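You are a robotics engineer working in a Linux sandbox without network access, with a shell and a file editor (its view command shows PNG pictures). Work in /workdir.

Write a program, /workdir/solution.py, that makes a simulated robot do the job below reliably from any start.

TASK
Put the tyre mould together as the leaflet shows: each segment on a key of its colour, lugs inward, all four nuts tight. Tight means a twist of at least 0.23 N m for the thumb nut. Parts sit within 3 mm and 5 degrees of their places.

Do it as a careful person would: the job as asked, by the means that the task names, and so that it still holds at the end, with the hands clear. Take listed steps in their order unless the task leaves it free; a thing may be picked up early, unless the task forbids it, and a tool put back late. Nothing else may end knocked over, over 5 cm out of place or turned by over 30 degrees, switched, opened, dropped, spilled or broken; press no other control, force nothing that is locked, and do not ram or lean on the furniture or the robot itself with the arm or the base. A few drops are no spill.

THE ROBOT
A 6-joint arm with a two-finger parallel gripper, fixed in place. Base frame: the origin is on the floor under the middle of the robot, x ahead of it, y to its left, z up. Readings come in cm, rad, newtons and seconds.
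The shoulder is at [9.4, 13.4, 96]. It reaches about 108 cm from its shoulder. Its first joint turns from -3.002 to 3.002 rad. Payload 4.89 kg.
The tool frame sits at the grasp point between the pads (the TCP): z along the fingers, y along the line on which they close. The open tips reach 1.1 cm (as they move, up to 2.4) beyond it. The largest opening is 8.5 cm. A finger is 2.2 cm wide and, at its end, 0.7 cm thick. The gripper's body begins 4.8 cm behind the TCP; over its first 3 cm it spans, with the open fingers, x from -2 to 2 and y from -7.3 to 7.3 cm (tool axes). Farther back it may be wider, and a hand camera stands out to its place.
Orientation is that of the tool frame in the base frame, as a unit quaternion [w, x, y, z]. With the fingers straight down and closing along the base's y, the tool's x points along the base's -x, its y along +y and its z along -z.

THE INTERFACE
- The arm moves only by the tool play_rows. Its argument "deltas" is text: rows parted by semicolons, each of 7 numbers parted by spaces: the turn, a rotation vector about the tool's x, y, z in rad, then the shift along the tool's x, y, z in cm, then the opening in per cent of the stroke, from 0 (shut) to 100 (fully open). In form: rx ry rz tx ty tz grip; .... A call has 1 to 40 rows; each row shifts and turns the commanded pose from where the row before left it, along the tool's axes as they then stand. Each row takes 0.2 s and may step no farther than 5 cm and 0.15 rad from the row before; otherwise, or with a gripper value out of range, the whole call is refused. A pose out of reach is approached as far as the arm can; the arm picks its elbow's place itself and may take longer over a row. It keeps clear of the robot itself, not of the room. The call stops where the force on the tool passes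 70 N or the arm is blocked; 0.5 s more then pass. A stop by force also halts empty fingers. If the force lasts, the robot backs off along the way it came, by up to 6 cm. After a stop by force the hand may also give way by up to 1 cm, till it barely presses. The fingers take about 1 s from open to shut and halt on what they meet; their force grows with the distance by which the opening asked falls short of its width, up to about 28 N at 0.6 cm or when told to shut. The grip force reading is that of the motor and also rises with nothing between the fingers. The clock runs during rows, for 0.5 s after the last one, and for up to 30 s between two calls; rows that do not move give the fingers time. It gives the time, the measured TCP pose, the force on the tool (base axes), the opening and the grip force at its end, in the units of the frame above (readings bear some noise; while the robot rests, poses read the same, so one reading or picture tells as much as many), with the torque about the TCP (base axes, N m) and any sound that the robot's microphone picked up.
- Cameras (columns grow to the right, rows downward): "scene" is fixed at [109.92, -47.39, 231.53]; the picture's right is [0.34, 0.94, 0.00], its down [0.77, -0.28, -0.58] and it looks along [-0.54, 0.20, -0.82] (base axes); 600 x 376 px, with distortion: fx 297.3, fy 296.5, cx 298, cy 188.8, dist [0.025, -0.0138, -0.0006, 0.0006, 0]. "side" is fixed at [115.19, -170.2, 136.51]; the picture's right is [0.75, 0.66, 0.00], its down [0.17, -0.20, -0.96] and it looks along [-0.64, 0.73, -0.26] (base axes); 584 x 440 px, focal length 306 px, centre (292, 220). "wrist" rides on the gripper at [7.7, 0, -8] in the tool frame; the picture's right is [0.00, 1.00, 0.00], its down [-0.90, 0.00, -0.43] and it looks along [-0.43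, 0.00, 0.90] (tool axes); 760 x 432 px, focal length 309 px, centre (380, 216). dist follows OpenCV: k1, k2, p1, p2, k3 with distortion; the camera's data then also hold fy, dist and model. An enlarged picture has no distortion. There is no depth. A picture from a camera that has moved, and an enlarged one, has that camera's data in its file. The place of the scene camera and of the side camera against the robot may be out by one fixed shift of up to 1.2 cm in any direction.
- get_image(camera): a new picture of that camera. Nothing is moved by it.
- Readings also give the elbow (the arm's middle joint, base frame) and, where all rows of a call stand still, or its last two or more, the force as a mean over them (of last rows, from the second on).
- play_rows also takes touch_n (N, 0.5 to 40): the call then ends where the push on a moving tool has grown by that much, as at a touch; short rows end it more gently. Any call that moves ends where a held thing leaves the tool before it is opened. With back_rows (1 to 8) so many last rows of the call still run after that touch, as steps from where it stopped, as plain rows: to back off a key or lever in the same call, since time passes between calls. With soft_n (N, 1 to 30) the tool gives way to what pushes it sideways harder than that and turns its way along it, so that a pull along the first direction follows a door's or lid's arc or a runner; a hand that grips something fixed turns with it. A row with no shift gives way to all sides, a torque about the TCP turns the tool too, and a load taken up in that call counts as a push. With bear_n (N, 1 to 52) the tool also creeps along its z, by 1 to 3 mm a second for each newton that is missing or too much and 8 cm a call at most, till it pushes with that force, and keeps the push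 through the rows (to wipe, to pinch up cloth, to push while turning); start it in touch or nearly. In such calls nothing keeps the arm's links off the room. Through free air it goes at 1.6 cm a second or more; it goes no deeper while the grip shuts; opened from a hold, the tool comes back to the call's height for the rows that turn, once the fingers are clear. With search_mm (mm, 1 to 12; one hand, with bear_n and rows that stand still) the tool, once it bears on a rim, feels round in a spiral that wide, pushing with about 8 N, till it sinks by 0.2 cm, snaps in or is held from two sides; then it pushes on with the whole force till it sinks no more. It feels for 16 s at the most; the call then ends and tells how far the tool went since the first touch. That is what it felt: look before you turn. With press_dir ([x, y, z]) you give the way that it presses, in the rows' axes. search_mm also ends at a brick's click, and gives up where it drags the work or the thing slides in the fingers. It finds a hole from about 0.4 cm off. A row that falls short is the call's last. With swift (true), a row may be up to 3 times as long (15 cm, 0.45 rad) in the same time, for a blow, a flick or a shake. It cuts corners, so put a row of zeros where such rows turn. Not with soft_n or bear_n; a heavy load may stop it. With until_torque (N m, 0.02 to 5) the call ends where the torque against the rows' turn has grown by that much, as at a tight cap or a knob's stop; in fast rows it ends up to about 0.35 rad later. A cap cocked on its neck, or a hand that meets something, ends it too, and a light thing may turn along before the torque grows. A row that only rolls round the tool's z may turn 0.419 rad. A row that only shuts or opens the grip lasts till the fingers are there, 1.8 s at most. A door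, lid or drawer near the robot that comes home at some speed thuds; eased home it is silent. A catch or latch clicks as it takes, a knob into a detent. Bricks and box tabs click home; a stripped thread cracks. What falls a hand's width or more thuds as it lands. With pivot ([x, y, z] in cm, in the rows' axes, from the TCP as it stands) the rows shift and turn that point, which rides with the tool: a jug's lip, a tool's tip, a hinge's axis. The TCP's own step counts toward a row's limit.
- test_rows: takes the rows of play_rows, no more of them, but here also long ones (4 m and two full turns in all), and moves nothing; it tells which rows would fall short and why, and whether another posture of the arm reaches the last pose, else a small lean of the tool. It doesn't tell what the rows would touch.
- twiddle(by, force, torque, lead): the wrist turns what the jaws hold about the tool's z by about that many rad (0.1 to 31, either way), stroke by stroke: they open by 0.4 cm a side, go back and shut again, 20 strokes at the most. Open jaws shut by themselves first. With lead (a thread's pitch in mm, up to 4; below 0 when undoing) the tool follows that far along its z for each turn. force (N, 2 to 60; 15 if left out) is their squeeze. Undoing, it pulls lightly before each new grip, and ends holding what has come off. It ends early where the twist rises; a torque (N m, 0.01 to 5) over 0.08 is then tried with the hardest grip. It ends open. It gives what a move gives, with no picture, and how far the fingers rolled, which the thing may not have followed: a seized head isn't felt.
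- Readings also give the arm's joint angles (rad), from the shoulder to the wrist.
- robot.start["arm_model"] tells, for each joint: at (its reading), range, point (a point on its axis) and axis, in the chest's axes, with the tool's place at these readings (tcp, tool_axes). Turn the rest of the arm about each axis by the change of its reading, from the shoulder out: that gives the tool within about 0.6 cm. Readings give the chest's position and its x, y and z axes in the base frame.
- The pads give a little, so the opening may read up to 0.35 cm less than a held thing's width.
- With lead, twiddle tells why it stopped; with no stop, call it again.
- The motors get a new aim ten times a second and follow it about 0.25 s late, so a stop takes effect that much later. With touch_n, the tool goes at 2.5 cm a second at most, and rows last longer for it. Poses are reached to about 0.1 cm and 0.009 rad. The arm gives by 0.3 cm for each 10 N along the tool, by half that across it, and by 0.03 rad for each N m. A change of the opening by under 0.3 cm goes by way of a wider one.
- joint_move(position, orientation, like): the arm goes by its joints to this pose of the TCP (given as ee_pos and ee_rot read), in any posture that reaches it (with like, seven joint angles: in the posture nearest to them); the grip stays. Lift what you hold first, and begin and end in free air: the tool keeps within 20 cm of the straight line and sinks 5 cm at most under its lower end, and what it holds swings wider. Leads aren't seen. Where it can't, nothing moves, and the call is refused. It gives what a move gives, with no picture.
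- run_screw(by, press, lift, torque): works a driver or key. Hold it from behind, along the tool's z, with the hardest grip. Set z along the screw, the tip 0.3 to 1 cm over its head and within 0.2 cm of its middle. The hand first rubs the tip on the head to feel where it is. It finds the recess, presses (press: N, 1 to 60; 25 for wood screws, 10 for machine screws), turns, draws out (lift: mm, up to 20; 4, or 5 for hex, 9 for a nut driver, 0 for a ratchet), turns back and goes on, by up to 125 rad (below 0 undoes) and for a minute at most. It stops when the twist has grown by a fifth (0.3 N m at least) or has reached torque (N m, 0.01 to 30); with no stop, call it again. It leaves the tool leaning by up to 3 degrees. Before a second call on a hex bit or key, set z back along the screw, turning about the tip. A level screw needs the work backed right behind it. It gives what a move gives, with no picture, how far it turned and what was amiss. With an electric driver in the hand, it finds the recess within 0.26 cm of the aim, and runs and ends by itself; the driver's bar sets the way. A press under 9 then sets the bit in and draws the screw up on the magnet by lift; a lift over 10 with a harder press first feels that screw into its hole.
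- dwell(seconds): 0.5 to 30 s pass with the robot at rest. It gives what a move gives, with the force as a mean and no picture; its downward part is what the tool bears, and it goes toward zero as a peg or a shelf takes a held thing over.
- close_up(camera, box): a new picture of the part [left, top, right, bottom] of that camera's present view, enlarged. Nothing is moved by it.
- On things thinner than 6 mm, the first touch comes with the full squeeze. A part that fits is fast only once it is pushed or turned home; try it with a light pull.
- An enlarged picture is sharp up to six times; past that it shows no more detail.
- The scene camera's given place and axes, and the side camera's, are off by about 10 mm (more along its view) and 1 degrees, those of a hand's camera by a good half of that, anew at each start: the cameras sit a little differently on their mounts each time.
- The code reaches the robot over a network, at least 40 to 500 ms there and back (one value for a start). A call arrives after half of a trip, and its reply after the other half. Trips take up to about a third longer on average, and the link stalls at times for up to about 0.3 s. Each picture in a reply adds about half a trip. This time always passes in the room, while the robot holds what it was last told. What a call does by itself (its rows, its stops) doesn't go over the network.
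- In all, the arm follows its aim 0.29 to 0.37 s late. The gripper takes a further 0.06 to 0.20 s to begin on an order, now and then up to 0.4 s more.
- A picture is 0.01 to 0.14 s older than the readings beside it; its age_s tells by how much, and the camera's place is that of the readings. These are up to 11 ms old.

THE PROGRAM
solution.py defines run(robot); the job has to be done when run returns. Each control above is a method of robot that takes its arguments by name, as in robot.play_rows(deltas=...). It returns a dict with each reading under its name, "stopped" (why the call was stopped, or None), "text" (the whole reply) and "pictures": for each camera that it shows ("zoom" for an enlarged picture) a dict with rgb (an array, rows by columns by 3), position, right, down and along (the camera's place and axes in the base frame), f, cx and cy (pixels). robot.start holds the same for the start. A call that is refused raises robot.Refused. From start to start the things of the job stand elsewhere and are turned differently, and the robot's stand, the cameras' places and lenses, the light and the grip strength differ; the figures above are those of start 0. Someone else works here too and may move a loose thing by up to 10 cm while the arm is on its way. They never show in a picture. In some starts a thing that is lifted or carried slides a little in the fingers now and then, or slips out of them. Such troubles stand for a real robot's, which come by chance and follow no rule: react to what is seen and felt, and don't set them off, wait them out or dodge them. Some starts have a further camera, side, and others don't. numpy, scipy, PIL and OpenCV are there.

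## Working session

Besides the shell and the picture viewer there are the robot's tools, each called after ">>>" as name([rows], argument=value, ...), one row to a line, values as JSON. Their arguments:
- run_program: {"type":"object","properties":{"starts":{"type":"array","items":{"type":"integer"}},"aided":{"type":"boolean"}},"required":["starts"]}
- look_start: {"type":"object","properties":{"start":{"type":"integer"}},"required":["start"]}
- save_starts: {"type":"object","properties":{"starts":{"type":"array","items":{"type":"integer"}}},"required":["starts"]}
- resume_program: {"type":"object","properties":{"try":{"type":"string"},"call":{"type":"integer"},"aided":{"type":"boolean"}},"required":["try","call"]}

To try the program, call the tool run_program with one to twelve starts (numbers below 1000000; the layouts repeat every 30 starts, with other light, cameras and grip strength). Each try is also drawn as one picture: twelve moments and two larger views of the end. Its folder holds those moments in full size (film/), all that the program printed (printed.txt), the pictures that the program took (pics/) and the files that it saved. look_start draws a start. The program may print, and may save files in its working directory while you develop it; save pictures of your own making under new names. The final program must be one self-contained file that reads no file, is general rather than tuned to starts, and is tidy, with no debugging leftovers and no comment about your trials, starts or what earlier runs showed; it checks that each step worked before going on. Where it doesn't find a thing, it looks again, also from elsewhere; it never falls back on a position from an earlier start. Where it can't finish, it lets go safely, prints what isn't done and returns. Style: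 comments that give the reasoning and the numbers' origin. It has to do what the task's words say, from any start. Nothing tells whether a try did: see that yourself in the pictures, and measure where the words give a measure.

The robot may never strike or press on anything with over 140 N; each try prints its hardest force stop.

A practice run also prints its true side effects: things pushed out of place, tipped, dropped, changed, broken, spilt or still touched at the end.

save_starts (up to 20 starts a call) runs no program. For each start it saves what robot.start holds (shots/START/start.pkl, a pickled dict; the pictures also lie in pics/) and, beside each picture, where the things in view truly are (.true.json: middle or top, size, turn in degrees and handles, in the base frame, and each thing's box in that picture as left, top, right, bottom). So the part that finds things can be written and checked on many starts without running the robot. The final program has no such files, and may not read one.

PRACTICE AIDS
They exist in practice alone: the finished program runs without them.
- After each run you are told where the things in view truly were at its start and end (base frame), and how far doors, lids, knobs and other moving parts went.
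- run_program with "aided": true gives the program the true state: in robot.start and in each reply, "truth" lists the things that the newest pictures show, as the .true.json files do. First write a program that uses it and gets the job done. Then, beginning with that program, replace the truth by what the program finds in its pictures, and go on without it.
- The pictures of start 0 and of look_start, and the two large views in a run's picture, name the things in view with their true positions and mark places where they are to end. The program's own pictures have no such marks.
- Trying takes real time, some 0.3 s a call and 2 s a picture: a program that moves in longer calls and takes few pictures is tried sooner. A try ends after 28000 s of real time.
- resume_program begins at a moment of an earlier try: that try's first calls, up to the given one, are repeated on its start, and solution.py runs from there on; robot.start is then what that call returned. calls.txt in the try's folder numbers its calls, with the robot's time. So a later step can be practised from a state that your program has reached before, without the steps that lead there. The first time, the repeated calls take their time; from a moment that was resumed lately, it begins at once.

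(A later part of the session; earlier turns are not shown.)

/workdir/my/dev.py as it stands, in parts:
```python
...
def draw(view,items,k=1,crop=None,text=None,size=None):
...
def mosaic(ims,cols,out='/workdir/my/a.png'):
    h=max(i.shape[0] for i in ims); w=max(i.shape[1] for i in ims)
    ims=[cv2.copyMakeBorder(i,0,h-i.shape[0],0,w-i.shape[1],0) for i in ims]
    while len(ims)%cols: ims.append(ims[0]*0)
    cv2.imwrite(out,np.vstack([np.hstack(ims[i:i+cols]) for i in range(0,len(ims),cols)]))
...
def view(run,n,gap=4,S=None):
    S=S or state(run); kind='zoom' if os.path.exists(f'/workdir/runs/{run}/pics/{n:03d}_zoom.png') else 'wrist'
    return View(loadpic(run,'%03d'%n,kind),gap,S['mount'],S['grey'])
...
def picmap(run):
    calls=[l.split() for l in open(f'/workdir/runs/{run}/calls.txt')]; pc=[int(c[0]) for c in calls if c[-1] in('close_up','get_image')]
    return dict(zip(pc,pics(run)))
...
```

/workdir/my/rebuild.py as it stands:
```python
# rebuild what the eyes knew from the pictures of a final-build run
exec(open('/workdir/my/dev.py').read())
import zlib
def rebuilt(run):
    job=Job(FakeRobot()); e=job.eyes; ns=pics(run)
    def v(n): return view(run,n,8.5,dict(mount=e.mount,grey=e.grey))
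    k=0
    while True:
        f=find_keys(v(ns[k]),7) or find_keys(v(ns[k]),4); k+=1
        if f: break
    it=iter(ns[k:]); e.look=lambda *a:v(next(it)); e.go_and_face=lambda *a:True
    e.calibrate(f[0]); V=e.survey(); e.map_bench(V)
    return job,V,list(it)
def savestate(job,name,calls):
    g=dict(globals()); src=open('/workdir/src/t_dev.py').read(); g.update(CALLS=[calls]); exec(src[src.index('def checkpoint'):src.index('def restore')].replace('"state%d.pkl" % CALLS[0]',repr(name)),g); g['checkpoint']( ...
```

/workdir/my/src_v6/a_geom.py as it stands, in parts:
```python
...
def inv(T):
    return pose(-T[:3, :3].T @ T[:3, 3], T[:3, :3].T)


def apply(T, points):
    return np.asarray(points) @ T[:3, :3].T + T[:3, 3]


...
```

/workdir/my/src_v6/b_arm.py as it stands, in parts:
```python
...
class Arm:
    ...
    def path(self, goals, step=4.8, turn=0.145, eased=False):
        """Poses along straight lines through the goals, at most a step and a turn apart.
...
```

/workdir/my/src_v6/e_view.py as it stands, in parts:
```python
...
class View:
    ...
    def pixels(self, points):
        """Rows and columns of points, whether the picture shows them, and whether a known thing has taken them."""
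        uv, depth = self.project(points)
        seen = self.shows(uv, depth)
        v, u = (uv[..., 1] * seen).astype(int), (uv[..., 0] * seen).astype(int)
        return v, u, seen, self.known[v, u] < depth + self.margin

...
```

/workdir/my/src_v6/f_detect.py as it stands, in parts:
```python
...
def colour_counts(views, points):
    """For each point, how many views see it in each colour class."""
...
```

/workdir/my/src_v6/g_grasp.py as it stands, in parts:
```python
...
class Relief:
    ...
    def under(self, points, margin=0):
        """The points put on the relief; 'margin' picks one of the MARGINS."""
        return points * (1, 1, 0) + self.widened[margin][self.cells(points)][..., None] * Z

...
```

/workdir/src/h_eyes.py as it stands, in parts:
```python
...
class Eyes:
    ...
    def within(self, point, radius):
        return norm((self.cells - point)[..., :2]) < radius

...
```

View /workdir/my/a.png

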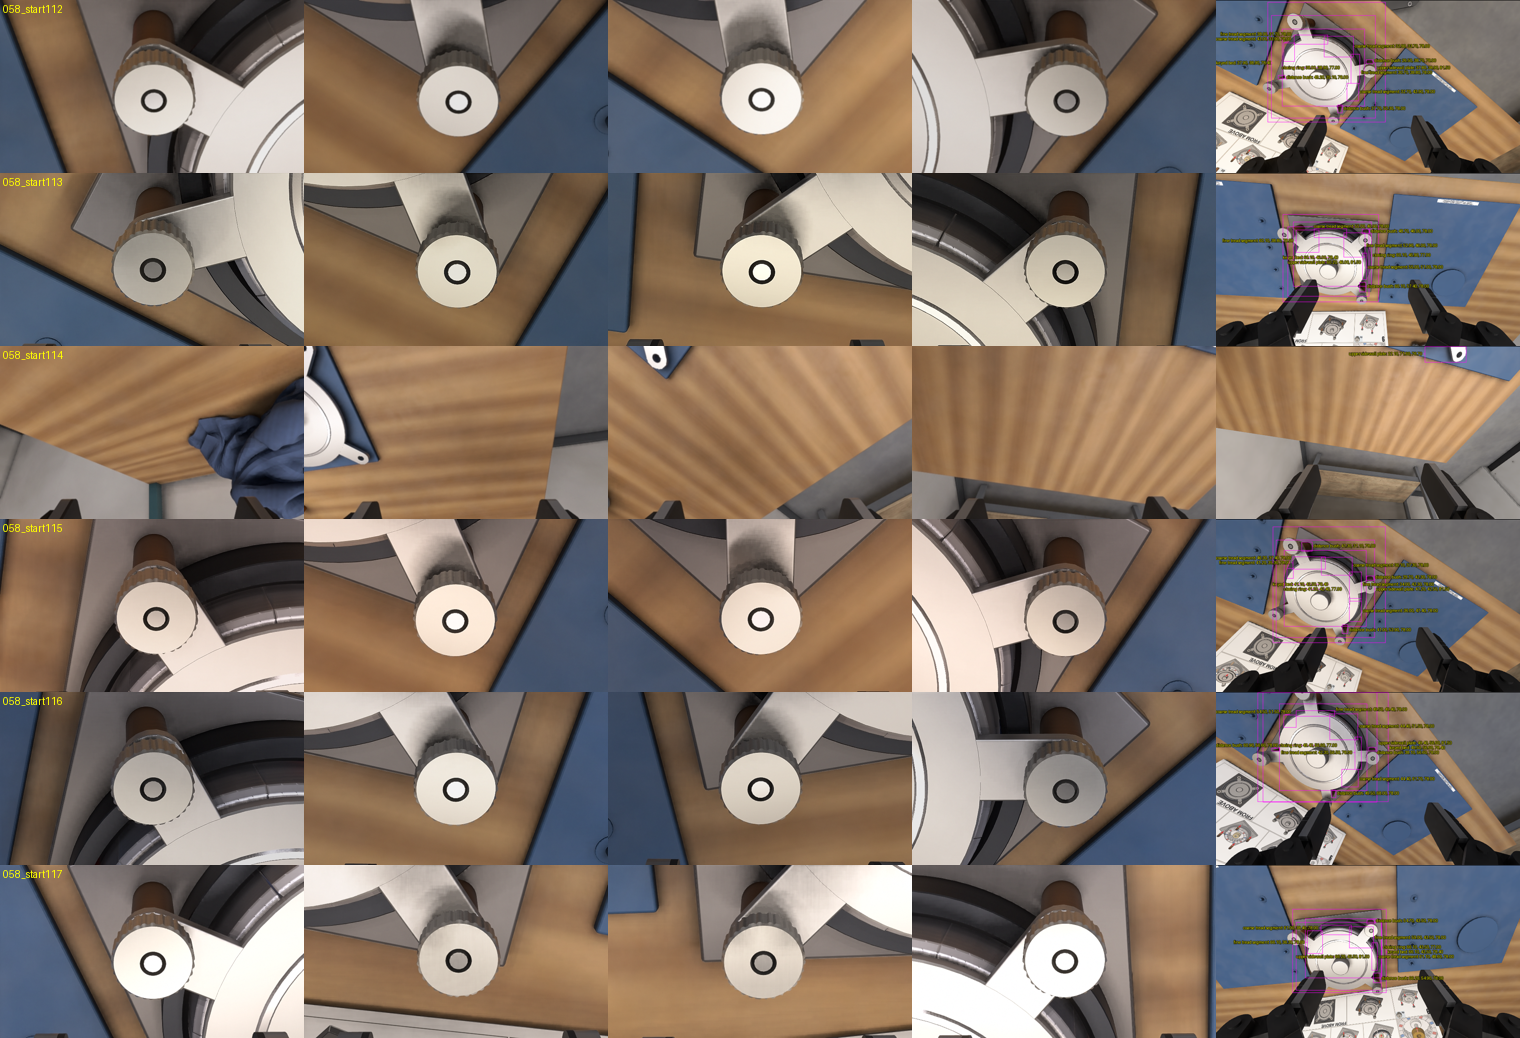

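```bash
cd /workdir && ls runs | tail -12 && ls runs/058_start114 runs/058_start114/film && cat runs/058_start114/printed.txt | tail -30 && ls runs/058_start114/pics | wc -l && cat my/dev.py && cat src/f_detect.py
```

```text
052_start111
053_start111
054_start111
055_start111
056_start111
057_start111
058_start112
058_start113
058_start114
058_start115
058_start116
058_start117
runs/058_start114:
calls.txt
film
film.png
pics
printed.txt
solution.py

runs/058_start114/film:
00_0s.png
01_69s.png
02_108s.png
03_201s.png
04_309s.png
05_482s.png
06_688s.png
07_991s.png
08_1166s.png
09_1435s.png
10_1685s.png
11_1975s.png
Trouble: the coarse segment slipped out
Trouble: no bush was found
Trouble: no bush was found
Trouble: no bush was found
Not done: 1 x bush, 1 x upper plate, 4 x thumb nut, tightening the nuts
908
import sys,pickle,glob,json,time,os
for _f in sorted(glob.glob('/workdir/src/[a-s]_*.py')): exec(compile(open(_f).read(),_f,'exec'))
def loadpic(run,n,kind='zoom'):
    p=json.load(open(f'/workdir/runs/{run}/pics/{n}_{kind}.json')); p={k:np.array(v) for k,v in p.items()}; p['rgb']=cv2.imread(f'/workdir/runs/{run}/pics/{n}_{kind}.png')[:,:,::-1]; return p
def draw(view,items,k=1,crop=None,text=None,size=None):
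    im=np.clip(view.rgb[:,:,::-1],0,255).astype(np.uint8)
    o=np.zeros(2)
    if crop is not None:
        uv,d=view.project(np.array(crop[0],float)); h=crop[1]*view.focal/d; o=uv-h; k=size/(2*h)
        im=cv2.warpAffine(im,np.array([[k,0,-k*(o[0]-.5)-.5],[0,k,-k*(o[1]-.5)-.5]]),(size,size),flags=cv2.INTER_CUBIC)
    else: im=cv2.resize(im,None,fx=k,fy=k,interpolation=cv2.INTER_CUBIC)
    for solid,T in items:
        P,D,_=solid.outline(apply(inv(T),view.eye)); P=apply(T,P); D=D@T[:3,:3].T
        uv,d=view.project(P); ok=view.shows(uv,d); e=view.project(P+0.15*solid.spacing*D)[0]-uv
        for a,b in zip(uv[ok],e[ok]):
            cv2.line(im,tuple((((a-b-o)*k-.5)*16).astype(int)),tuple((((a+b-o)*k-.5)*16).astype(int)),(0,255,0),1,cv2.LINE_AA,4)
    if text: cv2.putText(im,text,(3,14),0,.45,(0,255,255),1)
    return im
def mosaic(ims,cols,out='/workdir/my/a.png'):
    h=max(i.shape[0] for i in ims); w=max(i.shape[1] for i in ims)
    ims=[cv2.copyMakeBorder(i,0,h-i.shape[0],0,w-i.shape[1],0) for i in ims]
    while len(ims)%cols: ims.append(ims[0]*0)
    cv2.imwrite(out,np.vstack([np.hstack(ims[i:i+cols]) for i in range(0,len(ims),cols)]))
np.set_printoptions(suppress=True,linewidth=200,precision=3)
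log=print
def state(run,n=None):
    fs=sorted(glob.glob(f'/workdir/runs/{run}/state*.pkl'),key=lambda f:int(f.split('state')[-1][:-4]))
    return pickle.load(open(fs[-1] if n is None else f'/workdir/runs/{run}/state{n}.pkl','rb'))
def view(run,n,gap=4,S=None):
    S=S or state(run); kind='zoom' if os.path.exists(f'/workdir/runs/{run}/pics/{n:03d}_zoom.png') else 'wrist'
    return View(loadpic(run,'%03d'%n,kind),gap,S['mount'],S['grey'])
def pics(run): return sorted(int(os.path.basename(f)[:3 if os.path.basename(f)[3]=='_' else 4]) for f in glob.glob(f'/workdir/runs/{run}/pics/*.png') if not os.path.basename(f).startswith('000'))
class FakeRobot:
    start={'ee_pos':[50,2,111],'ee_rot':[0,0,1,0],'finger_gap':8.5,'t':0,'chest position':[0,0,96],'arm_model':pickle.load(open('/workdir/shots/0/start.pkl','rb'))['arm_model']}
def jobof(run,n=None):
    g=dict(globals()); src=open('/workdir/src/t_dev.py').read(); exec(src[src.index('def restore'):src.index('def run(')],g)
    import zlib; g.update(zlib=zlib,CALLS=[0],SOLIDS={s.name:s for s in (BED,*COUNTS)})
    return g['restore'](FakeRobot(),state(run,n))
def first(run): return min(int(f.split('state')[-1][:-4]) for f in glob.glob(f'/workdir/runs/{run}/state*.pkl'))
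def picmap(run):
    calls=[l.split() for l in open(f'/workdir/runs/{run}/calls.txt')]; pc=[int(c[0]) for c in calls if c[-1] in('close_up','get_image')]
    return dict(zip(pc,pics(run)))
def lookat(run,call,count=3,gap=8.5,S=None):
    m=picmap(run); return [view(run,m[c],gap,S) for c in sorted(m) if c<=call][-count:]


# ----------------------------------------------------------------------------------------
# Finding parts
# ----------------------------------------------------------------------------------------
# How well a pixel's class (columns, GREY to TAKEN) suits a part's colour (rows, GREY to BLACK).
SUITS = np.array([[1.0, 0.3, 0.3, 0.3, 0.0, 0.5, 0.0, 0.0, 0.0],
                  [0.0, 1.0, 0.0, 0.2, 0.0, 0.0, 0.0, 0.0, 0.0],
                  [0.0, 0.0, 1.0, 0.0, 0.0, 0.2, 0.0, 0.3, 0.0],
                  [0.2, 0.8, 0.0, 1.0, 0.8, 0.8, 0.3, 0.0, 0.0],
                  [0.0, 0.0, 0.0, 0.4, 1.0, 0.2, 0.0, 0.0, 0.0],
                  [0.3, 0.0, 0.0, 0.3, 0.0, 1.0, 0.0, 0.0, 0.0]])
CELL = 0.3

# The ways each part can lie: its own direction that points up, and the headings to try.
ANY_HEADING, ONE_HEADING = np.arange(30) * np.pi / 15, [0.0]
SEGMENT_RESTS = [(Z, ANY_HEADING), (X, ANY_HEADING), (-X, ANY_HEADING)]
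RESTS = {RING: [(Z, ONE_HEADING)],
         UPPER: [(Z, np.arange(24) * np.pi / 48)],
         LOWER: [(Z, ONE_HEADING)],
         CORE: [(Z, ONE_HEADING), (X, ANY_HEADING[:15])],
         COARSE: SEGMENT_RESTS,
         FINE: SEGMENT_RESTS,
         BUSH: [(Z, ONE_HEADING), (X, ANY_HEADING[:15]), (unit(X + 0.7 * Z), ANY_HEADING), (unit(X + 3 * Z), ANY_HEADING[::2])],
         NUT: [(Z, ONE_HEADING), (-Z, ONE_HEADING), (X, ANY_HEADING[::2]), (unit(X + 0.62 * Z), ANY_HEADING[::2]),
               (unit(X + 3 * Z), ANY_HEADING[::4])]}


def any_rests(solid):
    """Ways of lying about 25 degrees apart, for a part that leans on something."""
    ups = [np.sin(slope) * heading(np.array(angle)) + np.cos(slope) * Z for slope in np.radians(np.arange(0, 181, 22.5))
           for angle in np.linspace(0, 2 * np.pi, 1 if solid.round else int(12 * np.sin(slope)) + 1, endpoint=False)]
    return [(up, ANY_HEADING[::2]) for up in ups if up[2] > (0.6 if solid.radius > 6 else -2)]


def resting_on(up):
    """A turn that makes a part's direction 'up' point upward."""
    return rot(swing(up, Z)) if up[2] > -0.999 else rot(np.pi * X)


class Thing:
    def __init__(self, solid, T, score=1.0):
        self.solid, self.T, self.score = solid, T, score

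    @property
    def position(self):
        return self.T[:3, 3]

    @property
    def cloud(self):
        return apply(self.T, self.solid.cloud)

    def resembles(self, other):
        axes = (self.T[:3, :3] * other.T[:3, :3]).sum(0)[2 if self.solid.round else 0:]
        return self.solid is other.solid and norm(self.position - other.position) < 1.5 and axes.min() > 0.85

    def overlaps(self, other):
        return any(a.solid.holds(apply(inv(a.T) @ b.T, b.solid.bulk)).mean() > 0.12
                   for a, b in ((self, other), (other, self)))


def evidence(views, solid, R, positions, edges=True, may_hide=False):
    """For a part turned by R, at each position: the share of its edges, and of its colours, that the views show.

    What known things hide of it counts against it, unless it is meant to sit among them."""
    centre, sums = positions.mean(0), np.zeros((3, 2, len(positions)))
    for view in views:
        points, ways, skin = solid.outline((view.eye - centre) @ R, 4)
        # Bare metal mirrors the bench in its sides, so only its upper faces tell its colour.
        label = np.isin(solid.colours[skin], (RED, BLUE))
        plain = ~label & ((solid.colours[skin] != GREY) | (solid.skin_normals[skin] @ R[2] > 0.6))
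        for k, chosen in ((1, skin[plain]), (2, skin[label])):
            chosen = chosen[::len(chosen) // 20 + 1]
            found, seen = view.colours_at(positions[:, None] + solid.skin[chosen] @ R.T)
            seen &= (found != TAKEN) | (not may_hide)
            sums[k] += (SUITS[solid.colours[chosen], found] * seen).sum(1), seen.sum(1)
        if edges:
            every = len(points) // 60 + 1
            points, ways = points[::every] @ R.T, ways[::every] @ R.T
            along = view.project(centre + points + 0.01 * ways)[0] - view.project(centre + points)[0]
            layer = np.round(azimuth(along) * 8 / np.pi + 4).astype(int) % 8
            v, u, seen, taken = view.pixels(positions[:, None] + points)
            sums[0] += (view.field[layer, v, u] * (seen & ~taken)).sum(1), seen.sum(1)
    label = (sums[2, 0] + 4) / (sums[2, 1] + 5)
    return sums[0, 0] / (sums[0, 1] + 20), sums[1, 0] / (sums[1, 1] + 1) * (0.4 + 0.6 * label)


def judge(views, solid, T, reach=0.08, may_hide=False):
    """How well a pose is borne out: the share of edges found (0 to about 0.8), less for wrong colours."""
    votes = np.concatenate([np.zeros(20)] + [found[4] for found in matches(views, solid, T, reach)])
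    return votes.mean() * evidence(views, solid, T[:3, :3], T[None, :3, 3], False, may_hide)[1][0]


def best_views(views, point, count=4):
    """The views that see a point from nearest overhead."""
    seeing = [view for view in views if view.pixels(point + 1.5 * np.array([X, -X, Y, -Y]))[2].sum() >= 2]
    return sorted(seeing, key=lambda view: -unit(view.eye - point)[2])[:count]


def colour_counts(views, points):
    """For each point, how many views see it in each colour class."""
    counts = np.zeros((*points.shape[:-1], TAKEN + 1), np.float32)
    for view in views:
        found, seen = view.colours_at(points)
        counts += (found[..., None] == np.arange(TAKEN + 1)) & seen[..., None]
    return counts


def grown(mask, radius):
    return ndimage.distance_transform_edt(~mask) <= radius / CELL if mask.any() else mask


def opened(mask, radius):
    """What is left of a mask of cells where a disc of that radius fits into it."""
    return grown(ndimage.distance_transform_edt(mask) > radius / CELL, radius)


def likely_cells(views, solid, R, cells, allowed):
    """Cells round which a part's upper side would have its colour in most views."""
    level = np.median(solid.skin[solid.skin_normals @ R[2] > 0.6] @ R[2])
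    radius = {RING: 9.6, UPPER: 7.0, LOWER: 5.0, CORE: 1.0}.get(solid, 0.6)
    counts, needed = np.zeros((*allowed.shape, TAKEN + 1), np.float32), grown(allowed, radius + CELL)
    counts[needed] = colour_counts(views, cells[needed] + level * Z)
    size = int(radius / CELL + 0.5)
    circle = cv2.circle(np.zeros((2 * size + 1,) * 2, np.float32), (size, size), size, 1)
    suits, seen = (cv2.filter2D(counts @ weights.astype(np.float32), -1, circle / circle.sum())
                   for weights in (SUITS[np.bincount(solid.colours).argmax()], np.ones(TAKEN + 1)))
    return allowed & (suits > 0.55 * seen) & (seen > 0.8)


def find_seeds(views, solid, rests, cells, allowed, relief):
    """Rough poses, best first, of a part that rests on the relief over an allowed cell."""
    seeds, floor = [], relief.under(cells, 1)
    for up, headings in rests:
        rest = resting_on(up)
        likely = likely_cells(views, solid, rest, floor + (0.2 - (solid.cloud @ up).min()) * Z, allowed)
        patches, _ = ndimage.label(likely)
        rows, columns = np.nonzero(likely)
        tiles = patches[likely] * 10000 + rows // 40 * 100 + columns // 40
        for tile in np.unique(tiles):
            spots = cells[likely][tiles == tile]
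            near = best_views(views, spots.mean(0) + 2 * Z)
            for angle in headings if near and len(spots) > 2 else ():
                R = rot(angle * Z) @ rest
                positions = relief.resting(solid.cloud[::len(solid.cloud) // 80] @ R.T, spots)
                positions = np.vstack([positions + lift * Z for lift in (-0.45, 0, 0.45)])
                scores = np.prod(evidence(near, solid, R, positions), 0)
                for _ in range(3):
                    best = scores.argmax()
                    seeds.append((scores[best], pose(positions[best], R)))
                    scores[norm(positions - positions[best]) < max(2, solid.radius)] = 0
    return [T for score, T in sorted(seeds, key=lambda seed: -seed[0]) if score > 0.12]


def follow_up(views, solid, seeds, per_place):
    """Fits the best seeds; several at each place, since one may have the part the wrong way round."""
    found, tried = [], []
    for T in seeds:
        rivals = [other for other in tried if norm(other.position - T[:3, 3]) < 0.7 * solid.radius]
        if len(rivals) >= per_place or any(Thing(solid, T).resembles(other) for other in rivals):
            continue
        tried.append(Thing(solid, T))
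        near = best_views(views, T[:3, 3])
        scale = 1.5 if solid.radius > 3 else 1
        T, _ = fit(near, solid, T, scale * np.array([0.3, 0.3, 0.25, 0.2, 0.2, 0.15, 0.15, 0.1, 0.1, 0.07, 0.05, 0.05]))
        found.append(Thing(solid, T, judge(near, solid, T)))
        if len(found) >= 5 * per_place:
            break
    return found


def choose(candidates, wanted, least):
    """The best candidates that do not stand in each other's place, at most as many of a kind as are wanted."""
    chosen = []
    for thing in sorted(candidates, key=lambda thing: -thing.score):
        if (thing.score > least and sum(other.solid is thing.solid for other in chosen) < wanted[thing.solid]
                and not any(thing.overlaps(other) for other in chosen)):
            chosen.append(thing)
    return chosen
```

```bash
cd /workdir && cat > my/t35.py <<'EOF'
exec(open('/workdir/my/rebuild.py').read())
run='058_start114'
job,V,rest=rebuilt(run); e=job.eyes
p=np.array([43.2,77.5,76.2])
print('bed',e.bed.position,'bench',e.bench,'local',apply(inv(e.frame),p))
w=e.within(p,0.6); print('allowed',e.allowed[w].mean(),'ground',e.ground.under(p[None]),'bare',e.bare.under(p[None]))
hm=e.ground.under(e.cells)[...,2]-e.bench
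im=np.dstack([e.allowed*120,np.clip(hm*20,0,255),e.within(p,1)*255]).astype(np.uint8)
counts=colour_counts(V,e.cells+0.4*Z)
pal=np.array([[200,200,200],[0,0,255],[255,0,0],[0,200,255],[40,60,120],[0,0,0],[80,150,200],[140,90,60],[255,0,255]],float)
cm=(counts@pal/np.maximum(counts.sum(2,keepdims=True),1)).astype(np.uint8)
cv2.imwrite('/workdir/my/b.png',cv2.resize(np.vstack([im,cm]),None,fx=2.2,fy=2.2,interpolation=0))
m=picmap(run); S=dict(mount=e.mount,grey=e.grey)
seen=[]
for c,n in m.items():
    kind='zoom' if os.path.exists(f'/workdir/runs/{run}/pics/{n:03d}_zoom.png') else 'wrist'
    v=view(run,n,8.5,S)
    if v.pixels(p[None])[2][0]: seen.append((c,n,v))
print(len(seen),[ (c,n) for c,n,v in seen])
pickle.dump([(c,n) for c,n,v in seen],open('/workdir/my/seen114.pkl','wb'))
sel=seen[::max(1,len(seen)//24)][:24]
mosaic([draw(v,[],crop=(p,9),size=250,text=f'call {c}') for c,n,v in sel],6)
EOF
time python3 my/t35.py
```

```text
  found closing ring [70.67  22.175 76.104] tilt 0 score 0.43 
  found upper plate [21.991 71.573 76.82 ] tilt 0 score 0.41 
  found lower plate [70.658 22.184 76.061] tilt 2 score 0.45 
bed [42.361 42.38  75.832] bench 74.03181821346878 local [25.557 24.103  2.168]
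allowed 0.0 ground [[43.2   77.5   75.591]] bare [[43.2   77.5   74.032]]
47 [(28, 32), (31, 35), (55, 63), (151, 174), (154, 177), (157, 180), (268, 300), (271, 303), (274, 306), (313, 347), (316, 350), (319, 353), (337, 372), (355, 390), (563, 608), (713, 762), (743, 793), (746, 796), (749, 799), (788, 839), (797, 848), (803, 854), (842, 894), (845, 897), (848, 900), (932, 985), (935, 988), (1121, 1177), (1127, 1183), (1149, 1205), (1152, 1208), (1164, 1221), (1167, 1224), (1170, 1227), (1173, 1230), (1176, 1233), (1179, 1236), (1245, 1303), (1254, 1312), (1257, 1315), (1260, 1318), (1470, 1530), (1473, 1533), (1476, 1536), (1506, 1566), (1509, 1569), (1512, 1573)]
real	0m20.215s
user	0m20.168s
sys	0m0.572s
```

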